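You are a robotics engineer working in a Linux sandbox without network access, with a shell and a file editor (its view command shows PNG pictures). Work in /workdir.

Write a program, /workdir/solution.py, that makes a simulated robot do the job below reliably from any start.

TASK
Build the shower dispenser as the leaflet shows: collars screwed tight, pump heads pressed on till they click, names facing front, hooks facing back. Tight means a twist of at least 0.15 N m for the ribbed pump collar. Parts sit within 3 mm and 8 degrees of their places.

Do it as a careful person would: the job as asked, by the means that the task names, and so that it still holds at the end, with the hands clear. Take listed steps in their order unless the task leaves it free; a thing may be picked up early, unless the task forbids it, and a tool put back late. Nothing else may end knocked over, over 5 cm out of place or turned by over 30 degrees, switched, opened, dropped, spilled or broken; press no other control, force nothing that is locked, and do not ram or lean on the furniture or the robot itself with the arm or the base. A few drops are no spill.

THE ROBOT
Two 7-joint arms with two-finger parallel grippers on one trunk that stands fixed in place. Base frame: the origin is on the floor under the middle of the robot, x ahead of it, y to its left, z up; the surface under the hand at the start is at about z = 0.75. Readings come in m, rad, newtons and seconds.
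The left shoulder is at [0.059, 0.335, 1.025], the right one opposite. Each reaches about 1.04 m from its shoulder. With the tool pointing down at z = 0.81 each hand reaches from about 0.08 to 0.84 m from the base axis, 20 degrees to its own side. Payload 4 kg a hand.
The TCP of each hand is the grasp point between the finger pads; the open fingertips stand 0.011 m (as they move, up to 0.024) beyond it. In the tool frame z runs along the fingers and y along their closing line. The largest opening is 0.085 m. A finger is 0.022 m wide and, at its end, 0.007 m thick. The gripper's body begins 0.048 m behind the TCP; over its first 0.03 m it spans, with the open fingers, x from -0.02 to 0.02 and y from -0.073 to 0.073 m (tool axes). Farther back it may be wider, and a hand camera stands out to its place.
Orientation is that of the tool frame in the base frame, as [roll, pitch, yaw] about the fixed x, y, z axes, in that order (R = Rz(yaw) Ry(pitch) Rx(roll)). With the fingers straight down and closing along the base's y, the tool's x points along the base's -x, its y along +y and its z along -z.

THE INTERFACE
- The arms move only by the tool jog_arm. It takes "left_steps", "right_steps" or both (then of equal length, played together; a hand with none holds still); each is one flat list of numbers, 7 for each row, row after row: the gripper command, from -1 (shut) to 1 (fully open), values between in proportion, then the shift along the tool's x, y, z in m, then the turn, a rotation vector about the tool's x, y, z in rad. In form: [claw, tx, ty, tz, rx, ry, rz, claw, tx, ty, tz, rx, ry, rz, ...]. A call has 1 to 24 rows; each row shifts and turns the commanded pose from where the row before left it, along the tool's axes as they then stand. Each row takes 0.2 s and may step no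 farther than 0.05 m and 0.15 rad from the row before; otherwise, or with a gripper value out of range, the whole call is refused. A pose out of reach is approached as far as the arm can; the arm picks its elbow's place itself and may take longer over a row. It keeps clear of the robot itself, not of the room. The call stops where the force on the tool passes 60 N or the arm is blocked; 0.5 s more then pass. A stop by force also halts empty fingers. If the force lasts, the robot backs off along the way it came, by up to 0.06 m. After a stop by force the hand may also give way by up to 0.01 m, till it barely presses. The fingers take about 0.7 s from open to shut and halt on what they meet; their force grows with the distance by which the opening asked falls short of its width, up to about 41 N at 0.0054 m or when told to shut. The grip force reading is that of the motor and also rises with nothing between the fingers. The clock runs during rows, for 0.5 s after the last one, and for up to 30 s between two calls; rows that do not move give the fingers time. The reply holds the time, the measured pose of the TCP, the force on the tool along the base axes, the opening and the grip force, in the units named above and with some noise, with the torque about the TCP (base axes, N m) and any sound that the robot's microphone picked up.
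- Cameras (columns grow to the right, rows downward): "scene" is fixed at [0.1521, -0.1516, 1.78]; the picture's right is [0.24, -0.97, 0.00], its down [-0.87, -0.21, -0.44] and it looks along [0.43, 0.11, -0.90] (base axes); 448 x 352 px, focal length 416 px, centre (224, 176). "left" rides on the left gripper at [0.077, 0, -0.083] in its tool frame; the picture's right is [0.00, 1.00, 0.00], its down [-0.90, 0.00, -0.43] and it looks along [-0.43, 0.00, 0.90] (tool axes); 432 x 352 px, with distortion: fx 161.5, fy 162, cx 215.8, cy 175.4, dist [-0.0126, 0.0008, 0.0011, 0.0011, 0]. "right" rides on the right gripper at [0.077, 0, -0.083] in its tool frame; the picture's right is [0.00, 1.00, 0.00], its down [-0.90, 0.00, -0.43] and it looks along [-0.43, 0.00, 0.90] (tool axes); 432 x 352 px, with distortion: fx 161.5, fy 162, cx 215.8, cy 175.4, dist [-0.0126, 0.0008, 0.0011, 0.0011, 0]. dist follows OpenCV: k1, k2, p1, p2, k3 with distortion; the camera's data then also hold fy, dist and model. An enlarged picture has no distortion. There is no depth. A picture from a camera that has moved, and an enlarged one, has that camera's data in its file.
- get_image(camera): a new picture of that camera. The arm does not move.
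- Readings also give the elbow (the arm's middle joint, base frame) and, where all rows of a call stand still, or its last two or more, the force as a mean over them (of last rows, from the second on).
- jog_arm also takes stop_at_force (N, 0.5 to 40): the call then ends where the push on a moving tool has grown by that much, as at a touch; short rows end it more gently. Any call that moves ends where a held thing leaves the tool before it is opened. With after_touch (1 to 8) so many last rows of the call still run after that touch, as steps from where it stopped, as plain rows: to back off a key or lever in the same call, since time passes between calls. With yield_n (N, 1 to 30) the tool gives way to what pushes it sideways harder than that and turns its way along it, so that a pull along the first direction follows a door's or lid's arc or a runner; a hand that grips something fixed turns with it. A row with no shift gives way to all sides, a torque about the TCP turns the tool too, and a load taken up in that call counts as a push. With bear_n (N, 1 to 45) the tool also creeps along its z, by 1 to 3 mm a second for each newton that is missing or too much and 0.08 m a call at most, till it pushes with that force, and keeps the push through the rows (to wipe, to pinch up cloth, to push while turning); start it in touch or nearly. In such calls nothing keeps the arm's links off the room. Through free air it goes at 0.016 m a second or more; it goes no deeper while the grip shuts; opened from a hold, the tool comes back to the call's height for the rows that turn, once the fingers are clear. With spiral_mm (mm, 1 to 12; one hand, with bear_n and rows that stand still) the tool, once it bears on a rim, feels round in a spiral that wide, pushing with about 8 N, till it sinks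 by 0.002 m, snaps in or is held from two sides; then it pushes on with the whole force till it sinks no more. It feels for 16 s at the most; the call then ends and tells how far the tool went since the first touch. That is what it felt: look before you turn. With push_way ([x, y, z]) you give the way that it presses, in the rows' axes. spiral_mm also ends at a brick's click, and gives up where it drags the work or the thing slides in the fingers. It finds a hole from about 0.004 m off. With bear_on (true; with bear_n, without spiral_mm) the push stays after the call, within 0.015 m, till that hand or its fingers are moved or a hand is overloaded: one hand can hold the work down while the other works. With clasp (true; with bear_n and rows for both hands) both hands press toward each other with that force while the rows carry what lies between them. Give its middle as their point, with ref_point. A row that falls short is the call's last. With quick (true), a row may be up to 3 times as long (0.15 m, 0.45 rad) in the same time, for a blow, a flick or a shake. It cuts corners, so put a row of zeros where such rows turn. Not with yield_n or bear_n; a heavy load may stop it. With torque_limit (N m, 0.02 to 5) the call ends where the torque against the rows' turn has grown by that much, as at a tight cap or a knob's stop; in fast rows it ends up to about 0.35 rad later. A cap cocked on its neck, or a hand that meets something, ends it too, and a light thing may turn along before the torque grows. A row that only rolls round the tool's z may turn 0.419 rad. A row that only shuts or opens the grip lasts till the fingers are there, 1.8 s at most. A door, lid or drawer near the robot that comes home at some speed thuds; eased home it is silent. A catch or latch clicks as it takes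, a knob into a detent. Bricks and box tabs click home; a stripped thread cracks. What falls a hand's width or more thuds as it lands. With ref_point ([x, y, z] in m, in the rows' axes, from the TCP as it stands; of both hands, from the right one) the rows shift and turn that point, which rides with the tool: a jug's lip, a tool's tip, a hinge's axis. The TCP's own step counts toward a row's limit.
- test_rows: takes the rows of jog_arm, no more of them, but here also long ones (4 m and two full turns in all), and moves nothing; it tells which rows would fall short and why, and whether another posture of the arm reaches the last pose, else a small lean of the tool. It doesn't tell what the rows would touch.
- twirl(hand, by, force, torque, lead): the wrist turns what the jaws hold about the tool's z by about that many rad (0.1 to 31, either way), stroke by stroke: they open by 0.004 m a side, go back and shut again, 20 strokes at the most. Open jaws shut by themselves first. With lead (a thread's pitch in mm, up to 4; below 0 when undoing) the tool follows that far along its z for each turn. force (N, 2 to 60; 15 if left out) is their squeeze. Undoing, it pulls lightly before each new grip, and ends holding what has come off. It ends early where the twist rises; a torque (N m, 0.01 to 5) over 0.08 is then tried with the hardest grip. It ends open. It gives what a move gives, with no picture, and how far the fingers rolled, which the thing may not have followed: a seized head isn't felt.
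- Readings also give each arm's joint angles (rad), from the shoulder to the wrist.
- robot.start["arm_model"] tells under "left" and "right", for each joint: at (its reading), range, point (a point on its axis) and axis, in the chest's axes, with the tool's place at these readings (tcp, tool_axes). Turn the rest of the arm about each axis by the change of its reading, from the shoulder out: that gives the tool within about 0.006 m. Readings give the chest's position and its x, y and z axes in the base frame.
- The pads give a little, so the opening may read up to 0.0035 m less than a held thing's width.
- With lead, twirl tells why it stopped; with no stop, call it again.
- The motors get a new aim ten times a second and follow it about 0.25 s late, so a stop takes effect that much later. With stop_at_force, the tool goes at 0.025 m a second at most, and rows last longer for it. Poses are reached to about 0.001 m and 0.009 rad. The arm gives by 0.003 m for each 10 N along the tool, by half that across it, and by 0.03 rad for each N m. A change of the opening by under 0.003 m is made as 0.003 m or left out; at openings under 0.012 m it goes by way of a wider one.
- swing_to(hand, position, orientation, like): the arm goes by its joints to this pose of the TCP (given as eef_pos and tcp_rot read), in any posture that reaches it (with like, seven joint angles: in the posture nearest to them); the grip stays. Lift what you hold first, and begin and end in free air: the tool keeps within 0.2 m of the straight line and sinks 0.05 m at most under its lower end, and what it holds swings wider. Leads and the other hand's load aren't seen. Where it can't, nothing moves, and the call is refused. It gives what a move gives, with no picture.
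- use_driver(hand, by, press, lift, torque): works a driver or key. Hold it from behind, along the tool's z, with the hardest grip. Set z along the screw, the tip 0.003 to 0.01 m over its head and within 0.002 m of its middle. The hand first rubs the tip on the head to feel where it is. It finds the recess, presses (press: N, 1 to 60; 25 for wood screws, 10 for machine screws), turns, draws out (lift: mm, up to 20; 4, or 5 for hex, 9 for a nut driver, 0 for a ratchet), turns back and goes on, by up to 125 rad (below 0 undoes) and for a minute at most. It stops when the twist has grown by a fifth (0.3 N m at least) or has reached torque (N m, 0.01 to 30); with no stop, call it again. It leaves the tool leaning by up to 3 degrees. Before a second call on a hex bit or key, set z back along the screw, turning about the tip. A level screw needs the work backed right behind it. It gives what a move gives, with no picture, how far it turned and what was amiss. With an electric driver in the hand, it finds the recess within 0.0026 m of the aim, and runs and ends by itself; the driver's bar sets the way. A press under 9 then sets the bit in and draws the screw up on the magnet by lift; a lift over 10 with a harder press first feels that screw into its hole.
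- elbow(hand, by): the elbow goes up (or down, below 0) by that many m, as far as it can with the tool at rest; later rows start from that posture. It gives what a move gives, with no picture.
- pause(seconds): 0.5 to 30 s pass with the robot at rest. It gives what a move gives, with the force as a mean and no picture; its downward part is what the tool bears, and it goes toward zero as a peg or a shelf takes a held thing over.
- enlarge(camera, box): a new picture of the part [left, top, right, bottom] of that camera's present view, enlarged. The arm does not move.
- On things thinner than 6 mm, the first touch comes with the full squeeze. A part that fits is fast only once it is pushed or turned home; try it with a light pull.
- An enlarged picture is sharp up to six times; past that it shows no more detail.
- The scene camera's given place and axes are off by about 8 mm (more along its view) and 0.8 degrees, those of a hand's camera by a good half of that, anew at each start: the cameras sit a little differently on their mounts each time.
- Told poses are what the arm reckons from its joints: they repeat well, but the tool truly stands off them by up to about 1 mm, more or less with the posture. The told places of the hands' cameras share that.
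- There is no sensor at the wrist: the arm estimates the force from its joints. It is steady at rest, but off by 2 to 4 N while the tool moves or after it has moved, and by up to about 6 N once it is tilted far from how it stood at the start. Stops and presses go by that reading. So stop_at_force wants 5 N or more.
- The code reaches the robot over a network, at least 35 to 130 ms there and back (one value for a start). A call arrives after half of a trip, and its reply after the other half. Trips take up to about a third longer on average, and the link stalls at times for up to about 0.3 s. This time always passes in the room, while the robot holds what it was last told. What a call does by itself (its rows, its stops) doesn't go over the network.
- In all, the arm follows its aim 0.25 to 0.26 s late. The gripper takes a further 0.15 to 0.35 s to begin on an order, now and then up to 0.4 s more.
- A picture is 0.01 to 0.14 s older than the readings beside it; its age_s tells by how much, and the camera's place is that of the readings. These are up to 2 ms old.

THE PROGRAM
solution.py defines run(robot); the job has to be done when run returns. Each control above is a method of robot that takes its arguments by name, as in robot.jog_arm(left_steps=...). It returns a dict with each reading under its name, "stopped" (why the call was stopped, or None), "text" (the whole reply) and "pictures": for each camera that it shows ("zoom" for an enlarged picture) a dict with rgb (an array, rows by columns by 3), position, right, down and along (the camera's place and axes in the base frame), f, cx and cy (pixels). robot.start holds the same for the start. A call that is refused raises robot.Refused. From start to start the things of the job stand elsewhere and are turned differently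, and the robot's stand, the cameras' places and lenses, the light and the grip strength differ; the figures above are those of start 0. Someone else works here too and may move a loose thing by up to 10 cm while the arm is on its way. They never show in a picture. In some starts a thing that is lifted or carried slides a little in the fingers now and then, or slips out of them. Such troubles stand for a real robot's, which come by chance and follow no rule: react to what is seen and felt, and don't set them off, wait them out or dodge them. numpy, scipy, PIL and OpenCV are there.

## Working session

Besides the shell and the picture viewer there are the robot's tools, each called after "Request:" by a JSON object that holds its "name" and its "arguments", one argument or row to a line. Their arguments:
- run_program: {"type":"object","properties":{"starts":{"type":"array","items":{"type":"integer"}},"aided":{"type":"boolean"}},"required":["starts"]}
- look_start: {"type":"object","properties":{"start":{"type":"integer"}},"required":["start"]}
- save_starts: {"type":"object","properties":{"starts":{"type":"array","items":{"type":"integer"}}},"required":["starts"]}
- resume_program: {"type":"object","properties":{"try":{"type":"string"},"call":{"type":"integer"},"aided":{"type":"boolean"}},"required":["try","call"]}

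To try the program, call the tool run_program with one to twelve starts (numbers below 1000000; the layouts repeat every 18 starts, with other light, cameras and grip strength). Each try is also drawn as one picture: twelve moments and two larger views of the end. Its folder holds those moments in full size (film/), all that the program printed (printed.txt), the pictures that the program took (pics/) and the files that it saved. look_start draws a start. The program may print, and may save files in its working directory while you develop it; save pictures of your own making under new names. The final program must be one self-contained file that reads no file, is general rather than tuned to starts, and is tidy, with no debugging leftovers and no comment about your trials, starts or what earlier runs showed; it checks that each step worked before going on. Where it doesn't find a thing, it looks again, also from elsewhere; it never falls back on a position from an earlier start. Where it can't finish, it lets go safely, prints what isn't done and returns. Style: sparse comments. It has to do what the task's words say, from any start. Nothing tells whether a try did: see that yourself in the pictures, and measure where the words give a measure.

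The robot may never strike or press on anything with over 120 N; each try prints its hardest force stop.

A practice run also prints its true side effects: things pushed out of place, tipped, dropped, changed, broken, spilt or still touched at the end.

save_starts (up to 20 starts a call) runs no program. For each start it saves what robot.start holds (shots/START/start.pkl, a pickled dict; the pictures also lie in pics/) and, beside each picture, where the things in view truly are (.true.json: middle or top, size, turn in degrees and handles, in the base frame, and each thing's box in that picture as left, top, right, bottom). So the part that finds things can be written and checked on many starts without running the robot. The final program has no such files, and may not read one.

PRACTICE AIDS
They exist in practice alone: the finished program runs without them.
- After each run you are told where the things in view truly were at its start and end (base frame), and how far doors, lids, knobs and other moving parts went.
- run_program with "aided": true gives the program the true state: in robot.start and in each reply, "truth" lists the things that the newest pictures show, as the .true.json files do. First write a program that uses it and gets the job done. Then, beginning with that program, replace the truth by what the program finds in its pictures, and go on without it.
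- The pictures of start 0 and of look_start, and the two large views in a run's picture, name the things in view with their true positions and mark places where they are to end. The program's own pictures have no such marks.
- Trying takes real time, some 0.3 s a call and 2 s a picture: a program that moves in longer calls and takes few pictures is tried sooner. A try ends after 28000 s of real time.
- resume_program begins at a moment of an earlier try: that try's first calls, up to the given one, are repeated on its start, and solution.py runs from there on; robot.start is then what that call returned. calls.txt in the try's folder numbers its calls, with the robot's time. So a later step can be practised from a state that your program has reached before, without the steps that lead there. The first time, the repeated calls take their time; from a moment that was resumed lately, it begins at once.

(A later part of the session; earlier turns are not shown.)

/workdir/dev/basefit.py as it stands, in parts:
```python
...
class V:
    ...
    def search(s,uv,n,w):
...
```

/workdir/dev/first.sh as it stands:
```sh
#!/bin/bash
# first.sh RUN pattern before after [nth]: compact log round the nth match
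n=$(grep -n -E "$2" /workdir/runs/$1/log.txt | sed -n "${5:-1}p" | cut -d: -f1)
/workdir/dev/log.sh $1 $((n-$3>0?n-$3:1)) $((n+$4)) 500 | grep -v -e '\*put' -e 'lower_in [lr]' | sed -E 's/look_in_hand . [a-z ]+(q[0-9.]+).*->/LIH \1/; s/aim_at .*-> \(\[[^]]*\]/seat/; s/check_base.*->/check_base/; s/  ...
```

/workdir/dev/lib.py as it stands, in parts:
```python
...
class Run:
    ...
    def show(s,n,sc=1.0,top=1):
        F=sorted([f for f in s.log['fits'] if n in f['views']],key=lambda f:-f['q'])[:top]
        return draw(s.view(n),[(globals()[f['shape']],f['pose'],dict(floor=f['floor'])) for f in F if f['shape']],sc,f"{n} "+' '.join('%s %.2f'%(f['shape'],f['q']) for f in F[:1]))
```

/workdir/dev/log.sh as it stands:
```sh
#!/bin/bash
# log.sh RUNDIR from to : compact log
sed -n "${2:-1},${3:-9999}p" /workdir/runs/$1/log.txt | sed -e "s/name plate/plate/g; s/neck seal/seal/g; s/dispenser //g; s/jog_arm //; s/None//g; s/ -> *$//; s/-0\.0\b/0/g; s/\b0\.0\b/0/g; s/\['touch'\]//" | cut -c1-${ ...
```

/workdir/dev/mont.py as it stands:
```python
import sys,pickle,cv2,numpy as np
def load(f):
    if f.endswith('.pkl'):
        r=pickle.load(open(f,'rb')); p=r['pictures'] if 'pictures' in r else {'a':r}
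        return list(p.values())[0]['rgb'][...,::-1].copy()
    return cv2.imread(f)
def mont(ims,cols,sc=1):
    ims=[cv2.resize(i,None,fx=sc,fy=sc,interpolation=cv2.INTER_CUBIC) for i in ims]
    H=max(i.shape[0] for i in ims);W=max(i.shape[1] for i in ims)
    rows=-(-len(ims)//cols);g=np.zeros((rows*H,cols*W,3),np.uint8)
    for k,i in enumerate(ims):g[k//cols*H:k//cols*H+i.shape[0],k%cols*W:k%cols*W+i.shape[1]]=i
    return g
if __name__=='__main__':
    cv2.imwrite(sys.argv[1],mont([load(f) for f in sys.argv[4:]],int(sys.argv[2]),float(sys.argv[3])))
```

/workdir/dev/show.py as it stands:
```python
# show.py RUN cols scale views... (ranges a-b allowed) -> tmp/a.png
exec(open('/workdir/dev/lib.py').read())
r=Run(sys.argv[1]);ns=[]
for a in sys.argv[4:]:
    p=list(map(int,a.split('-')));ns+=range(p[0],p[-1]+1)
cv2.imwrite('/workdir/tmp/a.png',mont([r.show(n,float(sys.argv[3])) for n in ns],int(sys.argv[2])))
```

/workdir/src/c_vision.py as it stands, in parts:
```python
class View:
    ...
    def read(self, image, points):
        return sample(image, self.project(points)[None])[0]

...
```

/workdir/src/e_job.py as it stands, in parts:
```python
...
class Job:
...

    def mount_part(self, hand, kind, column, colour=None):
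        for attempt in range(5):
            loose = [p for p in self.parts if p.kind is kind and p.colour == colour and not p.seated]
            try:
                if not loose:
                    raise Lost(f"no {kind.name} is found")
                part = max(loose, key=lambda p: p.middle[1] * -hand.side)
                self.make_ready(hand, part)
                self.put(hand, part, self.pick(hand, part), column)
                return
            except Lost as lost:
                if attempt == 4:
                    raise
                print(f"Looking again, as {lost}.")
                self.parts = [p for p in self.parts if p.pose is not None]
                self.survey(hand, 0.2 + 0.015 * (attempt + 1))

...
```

View /workdir/tmp/a.png

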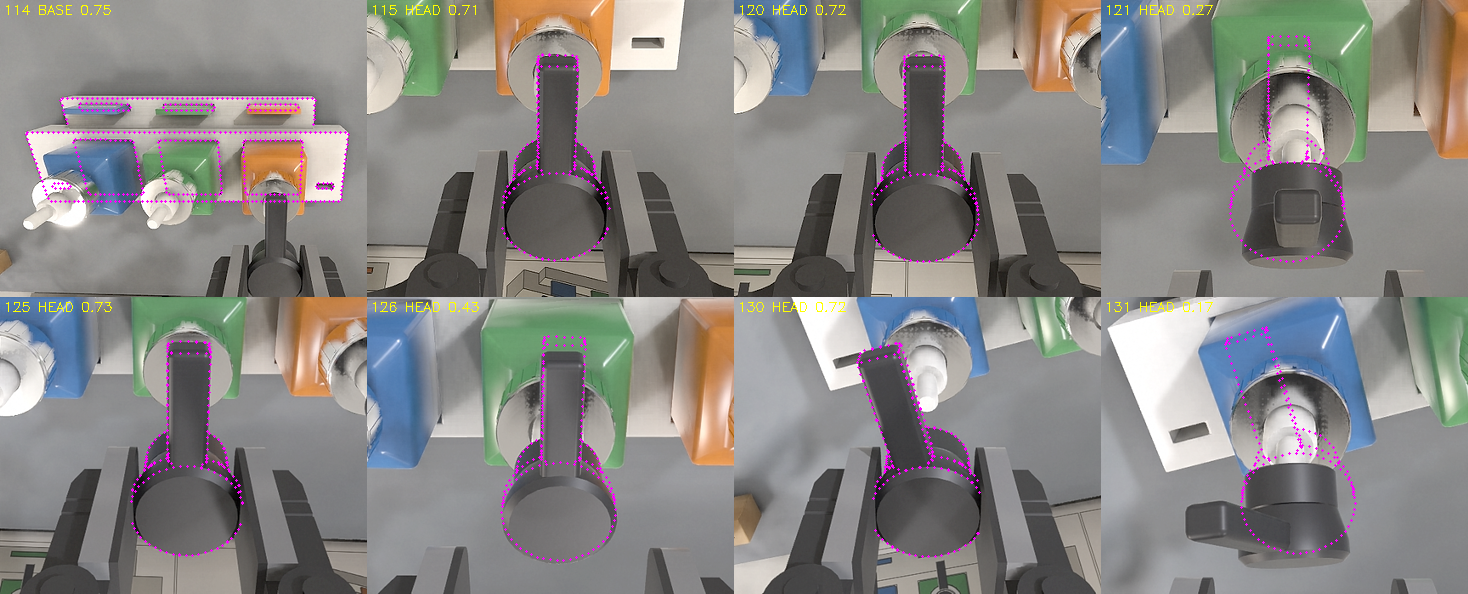

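```bash
cd /workdir
cat > tmp/s2.py <<'E'
import pickle,glob,re,numpy as np
for d in sorted(glob.glob('/workdir/runs/016_*')):
    L=open(d+'/log.txt').read().split('\n');C=pickle.load(open(d+'/log.pkl','rb'))['calls']
    out=[]
    for i,l in enumerate(L):
        if 'look_closely l neck seal' in l and '!!' not in l:
            n=int(l.split('/')[0]);est=re.findall(r'\[([^|]*)\|',l)[0].split();te=re.findall(r'\[([^]]*)\]',L[i+1])[0]
            for k in range(n,n+6):
                c=C[k]
                if c.get('left_opening',1) and c['left_opening']<0.03:
                    p=np.array(c['left_eef_pos'])*1000-np.array(est,float)
                    nx=C[k+1]['left_opening']*1000
                    out.append('w%.1f>%.1f g%.0f d[%.1f %.1f %.1f] e[%s]'%(c['left_opening']*1000,nx,c['left_grip_force'],*p,' '.join(te.split())));break
    print(d[-2:],' | '.join(out))
E
python3 tmp/s2.py
```

```text
38 w19.5>22.1 g39 d[-0.3 -0.1 27.6] e[0.7 0.1 -0.3] | w16.8>34.0 g37 d[0.1 -0.1 26.9] e[0.8 -0.1 -0.3] | w20.4>23.9 g39 d[0.1 -0.4 27.4] e[0.9 -0.2 -0.4]
39 w21.2>23.6 g43 d[0.0 -0.3 27.9] e[-0.4 -0.6 0.3] | w20.4>23.6 g42 d[0.0 -0.2 28.0] e[-0.4 -0.5 0.5] | w16.0>33.6 g43 d[-0.3 0.2 27.2] e[-0.1 -0.1 0.3] | w19.6>24.0 g43 d[-0.2 0.2 27.7] e[-0.6 -0.2 0.2]
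40 w18.0>33.9 g52 d[0.1 -0.2 27.3] e[0.3 -0.2 -0.1] | w23.2>23.5 g51 d[1.0 0.0 27.5] e[0.4 -0.1 -0.2] | w16.5>34.5 g38 d[0.0 0.1 27.8] e[0.6 0. -0.3] | w23.2>24.1 g51 d[-0.1 -0.3 27.0] e[0.6 -0.3 -0.3] | w20.0>23.5 g51 d[0.6 -0.2 26.7] e[0.8 -0.1 -0.2]
41 w21.2>22.0 g44 d[0.3 0.1 27.2] e[-0.6 0. -0.3] | w20.9>23.8 g44 d[0.3 0.2 27.5] e[-0.7 -0.2 -0.2] | w20.9>22.0 g44 d[0.5 0.3 27.7] e[-0.8 0.1 -0.1]
42 w21.7>22.0 g45 d[-0.2 -0.5 27.5] e[-0.9 0.2 -0.5] | w18.9>0.0 g45 d[-0.3 0.5 26.9] e[-1.2 0.3 -0.2] | w18.0>33.5 g46 d[0.1 -0.1 27.1] e[-0.9 0.6 -0.1] | w22.3>23.9 g46 d[0.7 -0.8 27.7] e[-0.7 -0. -0.1]
43 w21.3>21.9 g49 d[-0.1 -0.1 27.0] e[1. -1. 0.4] | w21.3>22.8 g49 d[0.2 -0.2 27.5] e[1. -1. 0.4] | w21.6>23.1 g50 d[0.1 0.7 26.9] e[1.4 -1. 0.2]
44 w21.2>22.0 g48 d[-0.2 0.2 27.4] e[-0.8 -0.1 -0.1] | w21.6>22.0 g48 d[0.4 0.6 27.8] e[-0.9 -0.1 0.2] | w22.0>23.6 g48 d[0.8 0.2 27.4] e[-1.1 -0.2 0.1]
45 w16.8>34.5 g46 d[-0.3 0.2 27.2] e[0.8 0.3 -0.2] | w23.2>23.5 g46 d[-0.1 0.3 26.9] e[1.1 0.3 -0.4] | w22.0>22.3 g46 d[-0.2 0.4 27.3] e[1.3 0.4 -0.3] | w21.5>22.0 g46 d[-0.1 0.1 26.9] e[0.8 0.2 -0.3]
48 w19.1>23.5 g37 d[-0.1 -0.1 27.6] e[1.3 -0.4 0.] | w22.5>23.5 g37 d[0.3 0.6 28.2] e[1. -0.6 0.1] | w23.1>23.5 g36 d[-0.7 0.2 27.9] e[1. -0.6 -0.1]
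49 w21.6>22.0 g46 d[0.6 0.3 27.5] e[0.7 0.4 -0.2] | w15.6>34.0 g47 d[0.4 0.0 27.9] e[0.4 0.2 -0.2] | w16.0>34.0 g46 d[0.6 0.1 27.9] e[0.8 0.4 -0.2] | w21.2>24.0 g46 d[0.7 -0.1 27.0] e[0.9 0.2 -0.2] | w21.6>22.0 g46 d[1.0 0.4 27.5] e[1. 0.3 -0.1]
50 w22.4>23.7 g37 d[-0.1 0.1 27.6] e[0.6 0.5 -0.2] | w22.1>23.7 g37 d[0.1 0.8 27.2] e[0.7 0.4 -0.4] | w21.6>22.1 g37 d[0.2 0.1 27.4] e[0.5 0.5 -0.]
54 w18.8>22.0 g38 d[0.2 0.0 28.2] e[0.4 -0.8 -0.1] | w20.0>22.4 g38 d[0.2 0.3 27.3] e[0.2 -0.7 -0.1] | w18.4>34.4 g37 d[0.3 0.4 27.5] e[0.7 -0.5 0.1] | w20.8>24.0 g38 d[0.0 -0.3 27.4] e[0.9 -0.6 0.]
```

```bash
cd /workdir && for s in 54 45 48 49 44 43 40; do echo == $s; awk '/\*put r collar/{p=1; print "\nC"} /screw r/{p=0} p' runs/016_start$s/log.txt | grep -E "^C|T-?[01]\.[0-9]+ yaw" | sed -E "s/.*\[('STOP'|''), 'T(-?[0-9.]+) yaw(-?[0-9]+)'.*/\1\2@\3/; s/'STOP'/S/; s/''//" | tr '\n' ' ' | sed 's/C /\n/g' | awk '{n=NF; s=""; for(i=(n>9?n-8:1);i<=n;i++) s=s" "$i; print n": "s}'; grep -A1 "inspect r collar" runs/016_start$s/log.txt | grep true-est | sed 's/.*true-est//' | tr '\n' ';'; grep "  base \[" runs/016_start$s/log.txt | tail -1; done
```

```text
== 54
0: 
20:  0.02@-114 0.01@-57 0.04@-98 S-0.10@110 0.19@107 0.16@103 0.27@99 0.45@95 0.53@91
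14:  -0.07@54 0.00@50 -0.08@-85 0.03@-57 -0.02@-98 S-0.23@100 0.27@97 0.39@92 0.50@89
17:  -0.09@-57 0.02@-108 S-0.19@127 0.00@124 0.21@120 0.34@115 0.41@111 0.42@107 0.66@103
 ribbed pump collar [ 2.  -1.7 -0.3] yaw 73.0 tilt 0 w39.6; neck seal [ 1.6 -2.3 -1.2] yaw -105.0 tilt 0 w39.6; neck seal [ 1.9 -1.2 -1.3] yaw -95.0 tilt 0 w39.6;592/141       base [542.5 -123.1 794.3|-0.0 0.0 -0.1]
== 45
0: 
13:  0.03@-57 0.08@-88 S-0.21@82 0.11@78 0.00@74 0.16@70 0.30@66 0.35@62 0.49@58
9:  0.02@-57 -0.02@-98 -0.06@-57 -0.03@-98 0.04@-57 -0.09@-88 S-0.17@88 0.28@85 0.68@81
11:  -0.04@-57 -0.05@-98 -0.09@-57 -0.02@-98 S-0.23@104 0.25@101 0.34@97 0.41@93 0.60@89
 ribbed pump collar [ 0.9 -0.4 -0.4] yaw 76.0 tilt 0 w39.7; neck seal [ 0.8  0.1 -1.5] yaw -85.0 tilt 0 w39.7; neck seal [ 1.1 -0.1 -1.4] yaw -112.0 tilt 0 w39.7;582/141       base [543.5 -24.1 794.5|0.0 0.0 0.1]
== 48
0: 
14:  -0.05@158 -0.12@153 -0.13@-63 S-0.13@-3 0.01@-7 0.24@-11 0.33@-15 0.31@-19 0.47@-23
13:  -0.07@-57 -0.14@-88 S-0.21@81 0.09@78 0.07@74 0.25@69 0.43@65 0.39@61 0.55@57
13:  -0.11@-57 -0.14@-88 S-0.03@79 0.10@75 0.01@70 0.02@67 0.25@62 0.42@58 0.47@54
 neck seal [-0.3  1.4 -1. ] yaw -81.0 tilt 0 w39.3; neck seal [-1.5  0.7 -1. ] yaw -59.0 tilt 0 w39.7; neck seal [-1.2 -0.4 -1. ] yaw -115.0 tilt 0 w39.7;558/132       base [541.2 79.0 794.2|0.0 0.0 -0.7]
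== 49
0: 
9:  -0.03@-57 -0.03@-57 0.19@-78 -0.03@-57 0.09@-77 S-0.12@34 0.19@30 0.31@26 0.54@22
12:  0.14@-88 0.03@-57 0.03@-88 S-0.06@79 0.00@76 0.09@72 0.11@67 0.29@63 0.53@59
10:  0.08@-98 -0.01@-57 0.01@-98 0.06@-57 -0.03@-98 S-0.14@107 0.25@104 0.41@100 0.51@96
 ribbed pump collar [ 0.4 -2.2 -0.1] yaw 78.0 tilt 0 w39.6; neck seal [ 0.1 -1.4 -1. ] yaw -115.0 tilt 0 w39.6; neck seal [ 0.9 -1.2 -1. ] yaw -99.0 tilt 0 w39.6;632/155       base [543.8 27.1 794.1|-0.0 0.0 -0.0]
== 44
0: 
25:  0.12@54 0.06@49 0.19@45 0.25@-79 S-0.09@82 0.28@79 0.20@74 0.16@70 0.52@66
28:  S-0.01@116 0.37@113 0.46@109 0.44@105 0.34@100 0.15@95 S0.22@94 0.45@90 0.76@87
15:  0.07@95 0.19@91 0.11@87 0.32@-89 0.11@-120 S0.13@156 0.10@152 0.44@148 0.61@144
 ribbed pump collar [-0.2  2.   0.5] yaw 83.0 tilt 0 w39.6; neck seal [-0.3  1.3 -0.6] yaw -72.0 tilt 0 w39.6; neck seal [ 0.   0.9 -0.6] yaw -120.0 tilt 0 w39.6;627/135       base [546.3 -124.8 793.6|-0.0 0.0 1.9]
== 43
0: 
27:  -0.11@137 S0.14@114 -0.04@110 0.08@106 0.07@102 0.07@98 S-0.19@28 0.18@25 0.62@21
18:  0.00@-88 S0.07@101 -0.01@97 0.08@92 0.15@88 0.13@84 S-0.10@62 0.36@58 0.76@54
17:  0.04@132 0.17@-74 0.15@-105 S-0.09@119 0.15@115 0.17@111 0.02@106 0.31@103 0.49@98
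 ribbed pump collar [ 0.7  0.9 -0.3] yaw 75.0 tilt 0 w39.6; neck seal [ 0.1  1.2 -1.3] yaw -100.0 tilt 0 w39.6; neck seal [ 1.  -0.1 -1.4] yaw -91.0 tilt 0 w39.6;682/131       base [547.5 -23.9 794.4|-0.0 0.0 0.0]
== 40
0: 
8:  0.07@-57 -0.09@-57 0.17@-57 0.13@-78 S-0.07@-0 0.19@-4 0.40@-8 0.48@-12
16:  -0.03@62 0.02@58 0.03@-76 S-0.01@76 0.16@72 0.12@69 0.32@64 0.46@60 0.52@56
23:  S-0.10@98 -0.04@94 0.04@89 0.18@85 0.13@81 S-0.11@61 0.20@58 0.45@54 0.59@50
 neck seal [ 0.4  1.5 -1.2] yaw -97.0 tilt 0 w39.7; neck seal [-0.   1.  -1.1] yaw -111.0 tilt 0 w39.7; neck seal [-0.2  1.7 -1.1] yaw -102.0 tilt 0 w39.7;742/151       base [546.8 26.5 794.2|-0.0 0.0 0.1]
```

```bash
cd /workdir && grep -l "left the tool" runs/*/log.txt runs/*/printed.txt runs/*/calls.txt 2>/dev/null; for f in runs/01[0-6]*/log.txt; do n=$(grep -c "left the tool" $f); if [ $n -gt 0 ]; then echo == $f; grep -n -E "\*pick|left the tool" $f | grep -B1 "left the tool" | cut -c1-190; fi; done; head -5 runs/016_start38/calls.txt | cut -c1-250
```

```text
runs/010_start19/log.txt
runs/010_start23/log.txt
runs/016_start38/log.txt
runs/016_start41/log.txt
runs/016_start42/log.txt
runs/016_start50/log.txt
== runs/010_start19/log.txt
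102:225/65  *pick l neck seal[532.9 155.7 769.8|0.0 0.0 0.0]q0.70 t=391
105:231/66   > jog_arm  [533.9 156.3 803.7] w0.0 F [0.5, 0.6, -0.8] ['stopped in row 1 (left hand): the held thing left the tool; the commanded pose is now the measured one']
== runs/010_start23/log.txt
167:292/85  *pick l neck seal[536.2 204.7 770.6|0.0 0.0 0.0]q0.73 t=488
175:299/86   > jog_arm  [536.5 204.9 804.2] w0.0 F [1.8, 0.5, 1.3] ['stops so far: 2, the hardest at 73 N', 'stopped in row 1 (left hand): the held thing left the tool; the commanded pose is
== runs/016_start38/log.txt
96:214/85  *pick l green bottle[649.0 104.5 762.0|-0.3 -0.2 0.4]q0.64 t=490
102:224/87   > jog_arm  [607.2  35.6 932.9] w10.1 F [-0.7, 2.4, 0.2] ['heard: thud', 'stopped in row 8 (left hand): the held thing left the tool; the commanded pose is now the measured one']
== runs/016_start41/log.txt
89:169/61  *pick l blue bottle[650.5 419.4 760.8|-0.1 -0.2 68.8]q0.64 t=352
95:179/63   > jog_arm  [632.8 345.5 932.7] w0.0 F [0.4, 0.4, 0.7] ['heard: thud', 'stopped in row 8 (left hand): the held thing left the tool; the commanded pose is now the measured one']
99:181/63  *pick l green bottle[629.5 208.5 760.9|0.2 0.3 75.1]q0.59 t=373
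105:191/65   > jog_arm  [609.3 166.6 934. ] w32.8 F [-0.2, 1.4, -0.1] ['heard: thud', 'stopped in row 7 (left hand): the held thing left the tool; the commanded pose is now the measured one'
--
411:902/311  *pick r collar[590.9 -324.6 760.0|-0.0 -0.0 0.0]q0.56 t=2098
412:912/311   > jog_arm  [ 596.6 -332.6  824.2] w43.2 F [-1.3, 0.0, 3.1] ['stopped in row 4 (right hand): the held thing left the tool; the commanded pose is now the measured one']
== runs/016_start42/log.txt
148:227/71  *pick l neck seal[535.9 134.9 770.1|-0.0 0.0 -0.0]q0.57 t=409
151:235/72   > jog_arm  [536.5 134.2 816.8] w0.0 F [1.0, 1.1, 0.0] ['stopped in row 5 (left hand): the held thing left the tool; the commanded pose is now the measured one']
== runs/016_start50/log.txt
88:150/53  *pick l green bottle[649.5 204.0 762.5|-0.2 -0.1 0.0]q0.60 t=279
94:162/55   > jog_arm  [598.9 123.2 933.7] w35.2 F [0.9, 0.1, 0.0] ['heard: thud', 'stopped in row 9 (left hand): the held thing left the tool; the commanded pose is now the measured one']
--
369:721/236  *pick r pump head[519.0 -245.0 760.6|0.1 0.0 0.4]q0.57 t=1428
375:731/238   > jog_arm  [536.3  -8.6 943.2] w0.0 F [0.9, 1.2, -0.2] ['heard: thud', 'stopped in row 16 (right hand): the held thing left the tool; the commanded pose is now the measured one
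1 0.1 s enlarge
2 0.3 s enlarge
3 3.4 s jog_arm
4 8.8 s jog_arm
5 10.7 s jog_arm
```

```bash
cd /workdir && cat > tmp/s3.py <<'E'
# true-minus-estimated z of held parts and hold changes, per pick
import glob,re,numpy as np
for d in sorted(glob.glob('/workdir/runs/016_*')):
    L=open(d+'/log.txt').read().split('\n');out=[];k=0
    for i,l in enumerate(L):
        if '*pick' in l: k+=1;name=re.search(r'\*pick . ([a-z ]+)',l).group(1);j=0
        if 'look_in_hand' in l and '->' in l and 'true-est' in L[i+1]:
            j+=1
            P=re.findall(r'\[([^|\]]*)\|([^\]]*)\]',l);a=np.array((P[0][0]+' '+P[0][1]).split(),float);b=np.array((P[-1][0]+' '+P[-1][1]).split(),float)
            te=np.array(re.findall(r'\[([^]]*)\]',L[i+1])[0].split(),float);tilt=L[i+1].split('tilt')[1].split()[0]
            if np.abs(te).max()>30: te=te*np.nan
            if abs(b[2]-a[2])>1.5 or abs(b[4]-a[4])>2 or abs(te[2])>2.2 : out.append('#%d.%d %s dz%.1f dp%.1f q%s miss%s t%s'%(k,j,name,b[2]-a[2],b[4]-a[4],re.search(r'q([0-9.]+)',l).group(1),te,tilt))
    print(d[-2:],'\n   '.join(out[:7]))
E
python3 tmp/s3.py
```

```text
38 #1.2 blue name plate dz3.5 dp-0.1 q0.85 miss[ 1.   0.2 -1.6] t1
   #24.2 pump dz3.3 dp0.1 q0.78 miss[ 0.4  0.5 -0.2] t0
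39 #13.4 pump dz-0.2 dp-5.2 q0.75 miss[-0.5  0.   0.5] t3
   #17.3 collar dz-0.1 dp0.1 q0.84 miss[ 13.5 -13.6 -14.2] t0
   #17.4 collar dz-0.1 dp0.1 q0.84 miss[ 12.5 -12.2 -14.2] t0
   #17.5 collar dz0.1 dp0.1 q0.85 miss[ 12.5 -10.8 -14.5] t0
   #17.6 collar dz-0.2 dp0.0 q0.86 miss[ 15.3 -13.8 -14.3] t0
   #17.7 collar dz0.2 dp0.1 q0.87 miss[ 10.6 -13.4 -14.3] t0
40 
41 #3.2 orange bottle dz-0.3 dp0.0 q0.53 miss[-1.8  1.2 -2.5] t1
   #7.1 green bottle dz0.5 dp0.1 q0.45 miss[ 0.2  0.7 -2.6] t0
   #8.2 orange bottle dz4.4 dp0.0 q0.58 miss[-0.1  0.4 -1.5] t1
42 #6.1 orange bottle dz-1.7 dp0.0 q0.55 miss[-0.8 -1.6 -1.1] t90
   #6.2 orange bottle dz-2.3 dp0.1 q0.43 miss[ 2.4  1.2 -3.7] t0
43 #5.2 green bottle dz3.5 dp0.2 q0.57 miss[ 2.  -0.5 -1.1] t1
44 #4.2 blue bottle dz-4.4 dp-5.1 q0.56 miss[-1.2  1.4 -1.4] t0
45 #3.2 orange name plate dz5.3 dp0.1 q0.85 miss[ 0.5  0.4 -0.7] t0
   #6.1 orange bottle dz-0.1 dp0.0 q0.56 miss[ 1.1  0.4 -2.3] t1
48 #2.1 green name plate dz-1.7 dp-6.1 q0.77 miss[-0.  -0.   2.6] t0
   #2.2 green name plate dz0.1 dp0.0 q0.62 miss[-0.1 -0.8  2.8] t5
   #4.1 blue bottle dz0.2 dp0.0 q0.52 miss[ 0.5 -0.2 -2.6] t0
49 
50 #6.2 orange bottle dz5.5 dp0.0 q0.57 miss[ 1.5  1.2 -1.8] t1
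   #18.2 collar dz-2.8 dp0.1 q0.80 miss[ 1.5 -0.2 -0.7] t0
54 
```

```bash
cd /workdir && grep -n -E "\!\! mount_part|\*mount_part" runs/016_start50/log.txt | sed -n 5,40p | cut -c1-110 | tr '\n' ';' | sed -E 's/[0-9]+:[0-9]+\///g; s/mount_part//g; s/t=[0-9]+//g; s/None//g'; python3 dev/show.py 016_start50 3 1.0 226 231 238 54 55 56
```

```text
53 * l bottle 0 green ;55  !!  the left arm met something w35.2;55 * l bottle 1 orange ;60 * l neck seal -1 ;65 * l neck seal 0 ;110  !!  the neck seal isn't where it was w34.7;110 * l neck seal 1 ;125 * r pump 1 ;130 * r pump 0 ;176  !!  no pump is found w84.8;176 * r pump -1 ;212  !!  no pump is found w84.8;212 * r collar 1 ;217 * r collar 0 ;222 * r collar -1 ;222  !!  the right arm met something w47.7;222 * r pump head 1 ;238  !!  the right arm met something w0.0;238 * r pump head 0 ;274  !!  no pump head is found w85.1;274 * r pump head -1 ;310  !!  no pump head is found w85.1;310 * r hook 1 ;355  !!  the hook isn't where it was w39.7;355 * r hook -1 ;400  !!  the hook isn't in its seat w0.0;grep: warning: stray \ before !
grep: warning: stray \ before !
```

View /workdir/runs/016_start50/film.png

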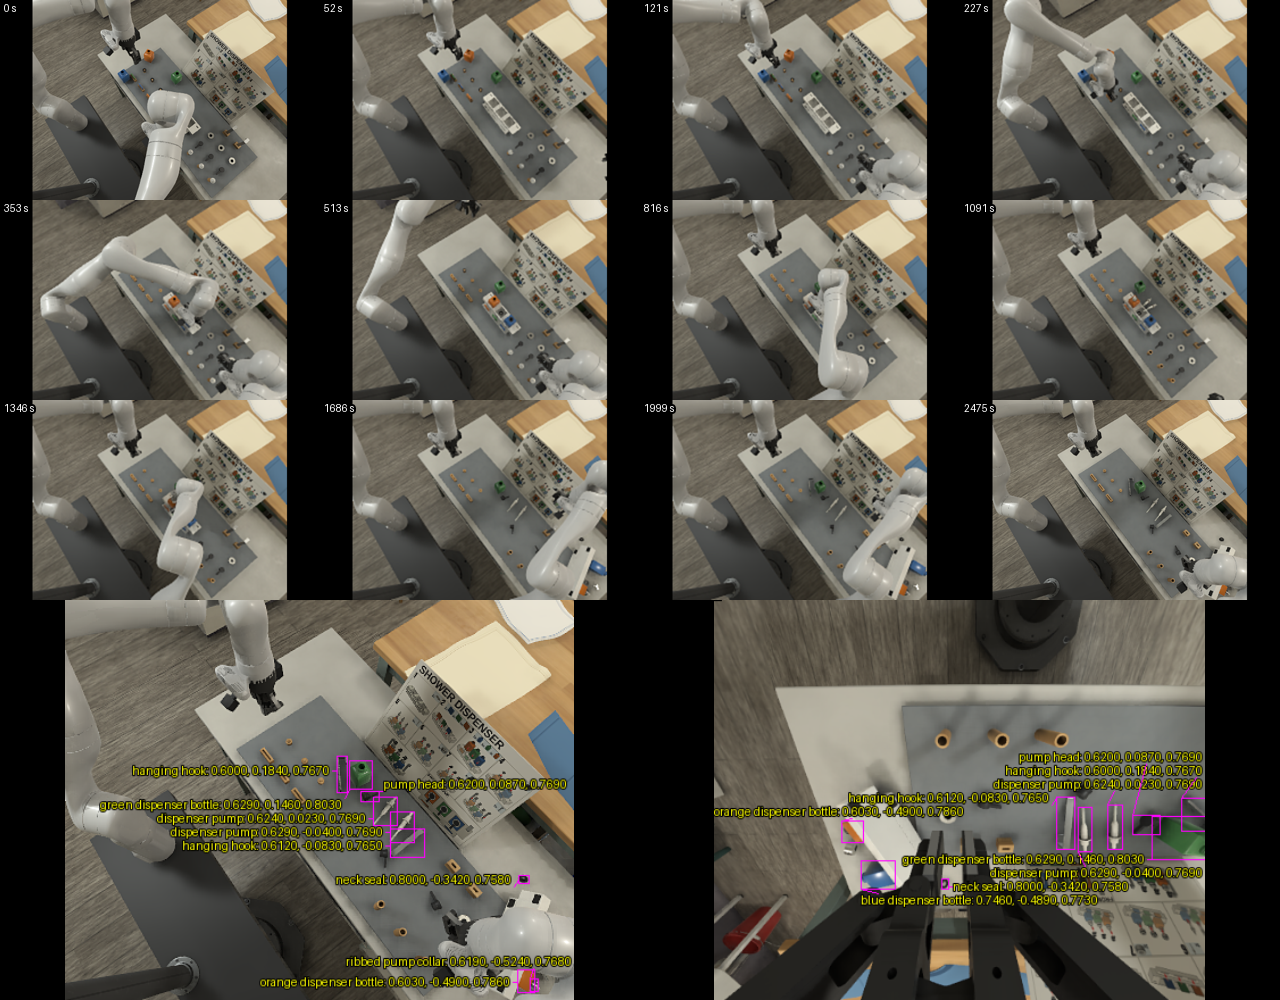

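```bash
cd /workdir && cat > tmp/s4.py <<'E'
import pickle,glob,numpy as np
for d in sorted(glob.glob('/workdir/runs/01[46]_*')):
    try: G=pickle.load(open(d+'/log.pkl','rb'))
    except Exception: continue
    last={};out=[]
    for n,(t,v) in enumerate(zip(G['truth'],G['views'])):
        if not t: continue
        t=t['things'] if isinstance(t,dict) else t
        for th in t:
            nm=th['name']
            if not any(c in nm for c in ('orange','green','blue','base')): continue
            c=np.array(th['centre'])
            held=np.linalg.norm(c-v['tool'][:3,3])<0.05 and v['opening']<0.05
            if nm in last and not held and not last[nm][1] and np.linalg.norm(c-last[nm][0])>0.008 and n<110:
                out.append('v%d-%d %s %s>%s t%s'%(last[nm][2],n,nm.replace('dispenser ','').replace('name ',''),np.round(last[nm][0]*1000).astype(int),np.round(c*1000).astype(int),th['tilt']))
            if nm in last and not held and last[nm][1] and c[2]<0.8045 and 'bottle' in nm:
                out.append('DOWN v%d %s %s t%s'%(n,nm[:6],np.round(c*1000).astype(int),th['tilt']))
            last[nm]=(c,held,n)
    print(d[-11:],'; '.join(out[:6]))
print(G['truth'][5][0] if not isinstance(G['truth'][5],dict) else G['truth'][5])
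E
python3 tmp/s4.py | cut -c1-600
```

```text
014_start21 
014_start24 
014_start28 DOWN v42 blue d [664 255 803] t0
014_start29 DOWN v56 green  [620 166 803] t0
014_start36 
014_start37 
016_start38 DOWN v87 green  [643  66 803] t0
016_start39 
016_start40 
016_start41 DOWN v46 orange [621 305 803] t0; DOWN v65 green  [628 210 803] t0; v66-67 blue bottle [632 357 808]>[614 318 783] t90
016_start42 DOWN v61 orange [626 235 803] t0
016_start43 
016_start44 DOWN v51 blue d [659 236 803] t0
016_start45 
016_start48 
016_start49 
016_start50 DOWN v55 green  [628 146 803] t0
016_start54 
{'name': 'orange dispenser bottle', 'centre': [0.606, 0.144, 0.803], 'size': [0.046, 0.046, 0.086], 'yaw': -130.0, 'tilt': 0, 'foot_top_z': [0.76, 0.846]}
```

```bash
cd /workdir && grep -n "spot" runs/016_start38/log.txt | sed -n '5,10p' | cut -c1-260; W=170 dev/first.sh 016_start38 "orange bottle isn't" 4 1;  W=170 dev/first.sh 016_start41 "plate isn't" 4 0
```

```text
12:76/33 spot 11.5s (orange bottle[443.3 108.8 761.9|-3.1 16.7 -178.7]q0.39 orange bottle[767.0 38.4 755.6|-1.0 15.4 167.5]q0.05)
13:76/33 spot 13.4s (green bottle[649.2 104.5 761.1|-0.5 -0.2 0.4]q0.61 green bottle[742.6 46.4 754.1|15.8 6.6 -100.5]q0.07)
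14:76/33 spot 12.5s (blue bottle[428.5 352.8 758.9|11.5 10.0 139.7]q0.66)
15:76/33 spot 3.1s (orange name plate[385.8 108.0 761.9|1.2 0.0 84.8]q0.24 orange name plate[403.9 128.8 761.7|0.1 -0.1 129.7]q0.14 orange name plate[738.4 59.6 762.0|-0.1 0.0 1.7]q0.06 orange name plate[454.4 104.8 762.8|-0.6 -0.1 -0.2]q0.00 orange name plate
16:76/33 spot 2.8s (green name plate[454.3 264.7 762.5|-0.6 0.1 -0.1]q0.59 green name plate[675.9 110.7 762.2|0.8 0.1 11.2]q0.37 green name plate[733.4 39.4 762.1|0.2 -0.1 170.6]q0.03 green name plate[645.8 128.8 763.1|-0.3 -0.6 99.3]q0.00)
17:76/33 spot 2.7s (blue name plate[454.5 184.9 762.7|-0.2 -0.6 -0.0]q0.58 blue name plate[449.1 342.8 762.8|0.4 -0.3 142.8]q0.22 blue name plate[446.7 384.5 762.4|0.1 0.3 38.6]q0.16 blue name plate[417.4 361.3 762.1|-0.5 0.1 83.8]q0.00)
189/79 spot 10.6s (blue bottle[428.6 352.8 759.2|11.3 9.9 139.2]q0.67)
189/79 spot 2.9s (orange plate[453.9 104.8 762.5|-0.3 0.4 -0.1]q0.53 orange plate[394.4 96.2 762.1|0 0 47.1]q0.31 orange plate[423.3 98.6 762.1|0 0 129.2]q0.22 orange pla
189/79 spot 4.2s (seal[534.1 264.9 770.0|0 0 0]q0.74 seal[534.1 184.9 770.1|0 0 0]q0.73 seal[534.1 105.0 770.3|0 0 0]q0.71 seal[718.7 135.8 770.2|0 0 0]q0.21 seal[457.2 2
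189/79 *pick l orange bottle[415.5 131.7 761.2|12.3 1.6 -44.4]q0.36 t=415
193/80 !! look_closely the orange bottle isn't where it was w58.4
193/80 !! pick the orange bottle isn't where it was w58.4
124/46 LIH q0.53 ([-0.2 1.9 61.9|179.9 0.4 -179.9] V)
124/46 true-est orange bottle [-1.8 1.2 -2.5] yaw -120.0 tilt 1 w46.1
126/46 > 5 [620.6 305. 824. ] w46.1 F [-0.3, 1.0, 0.4] 
128/46 *pick l orange plate[722.4 314.6 762.0|-0.3 0 30.1]q0.56 t=262
132/47 !! look_closely the orange plate isn't where it was w51.8
```

```bash
cd /workdir && cat > tmp/s1.py <<'E'
exec(open('/workdir/dev/lib.py').read())
ims=[]
for run,ns in (('016_start38',(24,25,27,79)),('016_start41',(45,46,65,66))):
    r=Run(run)
    for n in ns: ims.append(r.show(n,0.9,top=0))
cv2.imwrite('/workdir/tmp/a.png',mont(ims,4))
r=Run('016_start38')
for t in r.log['truth'][25]: print(t['name'],t['centre'],t['yaw'],t['tilt'])
E
python3 tmp/s1.py;  dev/log.sh 016_start41 1 200 400 | grep -E "spot|pick l|set_down|free" | sed -n 5,20p | cut -c1-170
```

```text
orange dispenser bottle [0.405, 0.117, 0.803] -133.0 0
neck seal [0.535, 0.265, 0.775] -90.0 0
dispenser pump [0.44, -0.265, 0.814] -90.0 0
orange name plate [0.455, 0.105, 0.78] -90.0 0
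green dispenser bottle [0.65, 0.105, 0.803] -90.0 0
neck seal [0.535, 0.185, 0.775] -90.0 0
dispenser pump [0.44, -0.345, 0.814] -90.0 0
green name plate [0.455, 0.265, 0.78] -90.0 0
blue dispenser bottle [0.429, 0.364, 0.799] 139.0 16
neck seal [0.535, 0.105, 0.775] -90.0 0
dispenser pump [0.44, -0.425, 0.814] -90.0 0
blue name plate [0.455, 0.185, 0.78] -90.0 0
hanging hook [0.679, -0.305, 0.814] -90.0 3
hanging hook [0.68, -0.385, 0.814] -90.0 3
ribbed pump collar [0.59, -0.265, 0.769] -90.0 0
pump head [0.507, -0.265, 0.77] -90.0 0
76/33 spot 16.0s (orange bottle[696.7 302.0 761.1|-0.1 0 29.9]q0.64 orange bottle[774.4 141.3 760.3|-1.7 19.9 173.2]q0.06)
76/33 spot 15.0s (green bottle[629.4 208.5 760.9|0.2 0.4 74.8]q0.60 green bottle[743.7 140.7 754.3|16.0 3.0 -99.1]q0.08)
76/33 spot 13.9s (blue bottle[650.4 419.2 760.9|0 -0.1 68.8]q0.63)
76/33 spot 3.9s (orange plate[722.4 314.6 762.0|-0.3 0 30.1]q0.56 orange plate[455.6 205.6 762.4|0.4 0 -0.1]q0.54 orange plate[677.2 320.1 762.0|-0.1 0.3 133.1]q0.22 oran
76/33 spot 3.5s (green plate[455.5 364.8 762.3|-0.2 -0.3 0.3]q0.57 green plate[653.8 201.3 761.9|0.1 0.2 164.0]q0.32 green plate[606.5 221.6 761.7|0.1 -0.2 157.3]q0.14 gr
76/33 spot 2.5s (blue plate[455.7 285.0 762.3|-0.1 -0.3 0.3]q0.59 blue plate[652.6 441.4 761.9|0.1 -0.3 67.0]q0.00 blue plate[673.8 408.1 762.4|-0.1 -0.1 145.3]q0.00 blue
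76/33 spot 4.5s (seal[535.2 365.0 769.9|0 0 0]q0.74 seal[535.3 285.1 769.9|0 0 0]q0.72 seal[535.4 205.2 770.1|0 0 0]q0.66 seal[356.5 585.5 770.1|0 0 0]q0.27 seal[450.4 21
76/33  *pick l blue plate[455.7 285.0 762.3|-0.1 -0.3 0.3]q0.59 t=143
94/38  *pick l green plate[455.5 364.8 762.3|-0.2 -0.3 0.3]q0.57 t=201
112/43  *pick l orange bottle[696.7 302.0 761.1|-0.1 0 29.9]q0.64 t=229
121/45  *set_down l orange bottleq0.52 [-0.2 -0.3 62.2|-180.0 0.4 -179.8] R t=243
121/45   free_place l orange bottleq0.52 [-0.2 -0.3 62.2|-180.0 0.4 -179.8] R 0 -> [622.8 304.3 760.1|0 0 -120.0]
128/46  *pick l orange plate[722.4 314.6 762.0|-0.3 0 30.1]q0.56 t=262
151/56  spot 14.2s (orange bottle[621.6 305.3 760.8|0 -0.1 59.5]q0.64 orange bottle[767.1 142.5 752.5|-2.0 12.2 169.7]q0.06)
151/56  spot 11.2s (green bottle[629.5 208.5 760.9|0.2 0.3 75.1]q0.59 green bottle[739.1 153.5 759.5|14.0 7.8 -87.5]q0.07)
151/56  spot 11.1s (blue bottle[650.5 419.4 760.8|-0.1 -0.2 68.8]q0.64)
```

View /workdir/tmp/a.png

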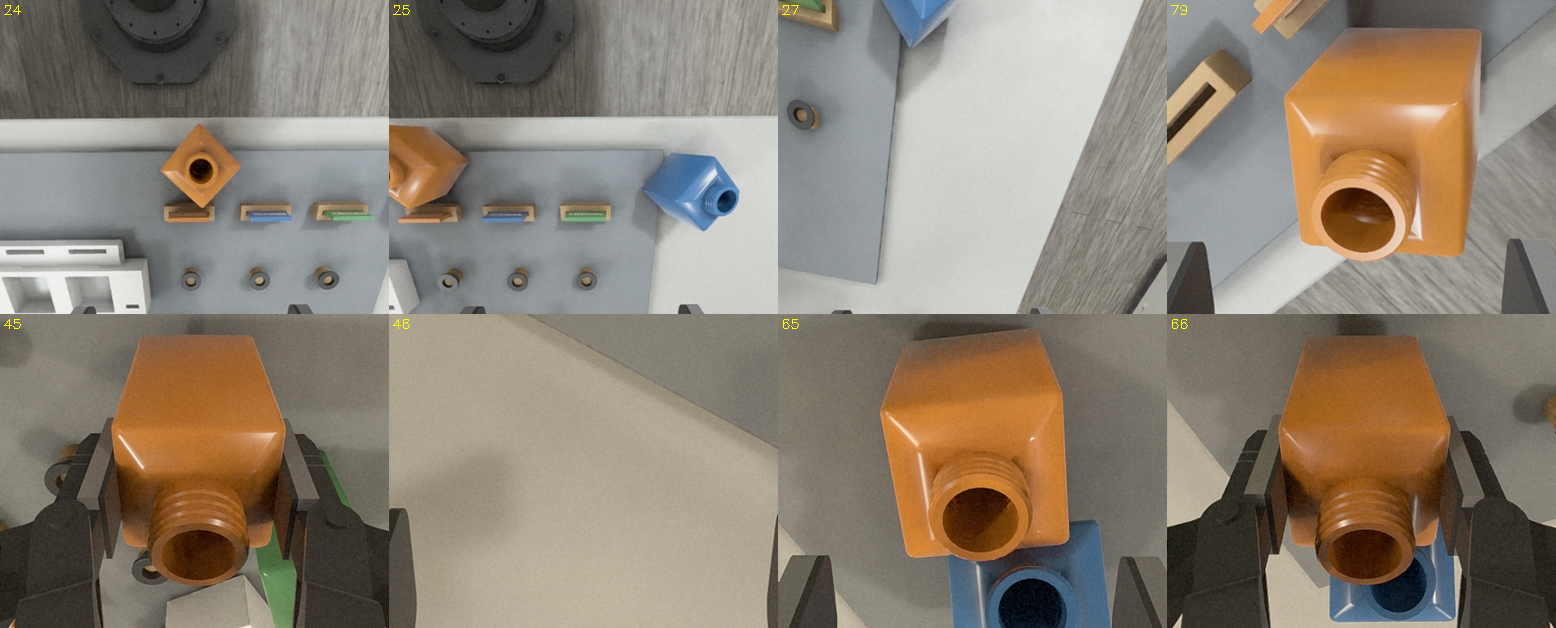

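```bash
cd /workdir
cp -r src src_016
cat > tmp/s1.py <<'E'
exec(open('/workdir/dev/lib.py').read())
import re
ims=[]
for run in ('016_start54','016_start45','016_start43'):
    r=Run(run);L=open(r.d+'/log.txt').read().split('\n')
    ns=[int(l.split()[0].split('/')[1])-1 for l in L if 'look_closely l' in l and 'plate' in l][:3]
    ns=[n+1 for n in ns]
    for n in ns: ims.append(r.show(n,0.6,top=0))
    ns=[int(l.split()[0].split('/')[1])-1 for l in L if 'inspect r collar' in l][:3]
    for n in ns: ims.append(r.show(n,0.6,top=0))
cv2.imwrite('/workdir/tmp/a.png',mont(ims,6))
E
python3 tmp/s1.py; cat dev/bench.py dev/mock.py
```

```text
exec(open('/workdir/dev/lib.py').read())
import time
def bench(d,sides='rl'):
  r=Run(d);txt=open(r.d+'/log.txt').read().split('\n');T=r.log['truth']
  starts=sorted({int(l.split()[0].split('/')[1]) for l in txt if ' spot ' in l})[:2]
  for side,end in zip('rl',starts):
    if side not in sides: continue
    l=[l for l in txt if ' mount [' in l]['rl'.index(side)];b=np.array(l.split('base [')[1].split('|')[0].split(),float)/1000
    V=[r.view(n) for n in range(end-9,end)];O=[(BASE,frame(b))];sg=1 if side=='l' else -1
    e=sorted((b[1]+sg*.11,b[1]+sg*.57));lo,hi=(b[0]-.19,e[0]),(b[0]+.27,e[1])
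    W=[(PUMPS,None,3),(HOOKS,None,2),(COLLARS,None,3),(HEADS,None,3)] if side=='r' else [(k,c,1) for k in (BOTTLES,PLATES) for c in COLOURS]+[(SEALS,None,3)]
    for k,c,n in W:
        t=time.time();F=spot(k,b[2]-.034,V,lo,hi,c,O);O+=[(k.shape,p.pose) for p in F[:n]]
        print(d[-7:],k.name[-5:],c or '','%.0fs'%(time.time()-t),' '.join('%d,%d:%.2f'%(p.middle[0]*1000,(p.middle[1]-b[1])*1000,p.quality)+(' |' if i==n-1 else '') for i,p in enumerate(F[:n+1])))
if __name__=='__main__':
    for d in sys.argv[2:]: bench(d,sys.argv[1])
# kinematic mock: checks control flow, row limits and clearances with vision replaced by the truth
_me=__name__;__name__='x'
exec(open('/workdir/dev/plan_test.py').read())
import copy
class Mock:
    class Refused(Exception): pass
    def __init__(s,n):
        s.w=scene(n);s.r=dict(Rob(n).start);s.r.pop('pictures',None);s.start=dict(s.r);s.calls=0;s.pics=0;s.held={};s.worst={};s.where='';s.rows=0
        s.T={h:frame(s.r[h+'_eef_pos'],Rotation.from_euler('xyz',s.r[h+'_tcp_rot']).as_matrix()) for h in('left','right')};s.open={'left':.085,'right':.085};s.spin=0
    def contact(s,h):
        if h in s.held:
            p,hold=s.held[h];P=s.T[h]@hold;b=apply(inverse(s.w.left.base),P[:3,3])
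            if abs(b[1])<.125 and abs(b[0])<.06: return b[2]<p.kind.seat[2]+(.008 if p.kind is COLLARS else 0)
            return apply(P,p.kind.shape.cloud)[:,2].min()<.7605
        if s.open[h]<.005:
            tip=s.T[h][:3,3]-Z*.024
            return tip[2]<.794 or any(p.kind.shape.gap(apply(inverse(p.pose),tip[None]))<0 for p in s.w.parts)
    def jog_arm(s,left_steps=None,right_steps=None,**o):
        h='left' if left_steps else 'right';rows=np.reshape(left_steps or right_steps,(-1,7));s.calls+=1;stop=None;s.r['heard']=''
        assert len(rows)<=24
        for r in rows:
            s.rows+=1
            assert np.linalg.norm(r[1:4])<=.05 and (np.linalg.norm(r[4:])<=.15 or np.linalg.norm(r[1:6])<1e-6 and abs(r[6])<=.419),r
            want=(r[0]+1)*.0425;T=s.T[h]
            if h in s.held and want>s.open[h]: del s.held[h];s.spin=0 if s.spin>15.7 else s.spin
            if h not in s.held:
                s.open[h]=want
                if want<.003:
                    for p in s.w.parts:
                        if p.kind.shape.gap(apply(inverse(p.pose),apply(T,[[0,0,z] for z in np.arange(0,.021,.002)]))).min()<0: s.held[h]=(p,inverse(T)@p.pose);s.open[h]=p.kind.width
            if 'torque_limit' in o:
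                s.spin+=r[6]
                if s.spin>15.7+o['torque_limit']: stop='torque';break
            for k in range(8):
                s.T[h]=s.T[h]@frame(r[1:4]/8 if not r[4:].any() else 0*X) 
                if 'stop_at_force' in o and np.linalg.norm(r[4:])<1e-6:
                    s.T[h]=shifted(T,T[:3,:3]@r[1:4]*(k+1)/8)
                    if s.contact(h): stop='touch';s.r['heard']='snap' if o['stop_at_force']>20 else '';break
            if not stop: s.T[h]=T@frame(r[1:4],turn(r[4:]))
            pts=apply(s.T[h],gripper_points(s.open[h]))
            if h in s.held:
                p,hold=s.held[h];p.pose=s.T[h]@hold
                if 'stop_at_force' not in o and 'bear_n' not in o and not s.where.startswith(('lower','pick','screw')): pts=np.vstack([pts,p.cloud])
            s.w.holders=[];H=getattr(s.w,h);key=(s.where,'REACH');s.worst[key]=min(s.worst.get(key,1),.738+.002*0-np.linalg.norm(s.T[h][:3,3]-.3095*s.T[h][:3,2]-H.shoulder)-.004)
            for q,(sh,at) in zip([str(p) for p in s.w.parts]+['base','sheet'],s.w.obstacles(s.w.left)):
                if h in s.held and at is s.held[h][0].pose: continue
                g=sh.gap(apply(inverse(at),pts)).min();key=(s.where,q.split()[-1]);s.worst[key]=min(s.worst.get(key,1),g)
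            if stop:break
        for h in s.T:
            s.r[h+'_eef_pos']=s.T[h][:3,3].copy();s.r[h+'_tcp_rot']=Rotation.from_matrix(s.T[h][:3,:3]).as_euler('xyz');s.r[h+'_opening']=s.open[h]
            H=s.w.left if h=='left' else s.w.right;s.r[h+'_joint angles']=[0]*6+[2.5-H.side*H.attitude(s.T[h])[1]]
        s.r['right_ft_torque']=[0,0,.13+max(0,s.spin-15.7)]
        return dict(s.r,stopped=stop,text='')
    def pause(s,seconds): return dict(s.r,stopped=None,text='')
    def enlarge(s,camera,box):
        s.pics+=1;C=s.T[camera]@Hand.CAMERA
        return dict(s.r,pictures=dict(zoom=dict(rgb=np.random.randint(90,110,(88,108,3),np.uint8),position=C[:3,3],right=C[:3,0],down=C[:3,1],along=C[:3,2],f=40,cx=54,cy=44)))
def fit(shape,pose,*a,**k): return M.w.left.base.copy() if shape is BASE else pose
def support(*a,**k): return .8
def colour_share(*a,**k): return 1
def candidates(*a,**k): return [(1,M.w.left.base.copy())]
def held_pose(kind,hold,view): return hold,.8
def spot(kind,level,views,low,high,colour=None,*a,**k): return [copy.copy(p) for p in M.w.parts if p.kind is kind and p.colour==colour and abs(p.pose[1,3]-M.w.left.base[1,3])>.12]
name_side=lambda *a:-1
Job.read_leaflet=lambda s,h:('orange','green','blue')
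def tag(n):
    f=getattr(Job,n)
    def w(s,*a,**k):
        old=M.where;M.where=n+' '+''.join(x.kind.name.split()[-1] for x in a if isinstance(x,Part))
        try:return f(s,*a,**k)
        finally:M.where=old
    setattr(Job,n,w)
for n in('travel','pick','put','lower_in','screw','press','set_down','calibrate'):tag(n)
for n in map(int,sys.argv[1:]):
    M=Mock(n);run(M)
    print(n,'calls',M.calls,'rows',M.rows,'pics',M.pics,{' / '.join(k):round(v*1000) for k,v in M.worst.items() if v<(.012 if k[0].startswith('trav') else .002)})
```

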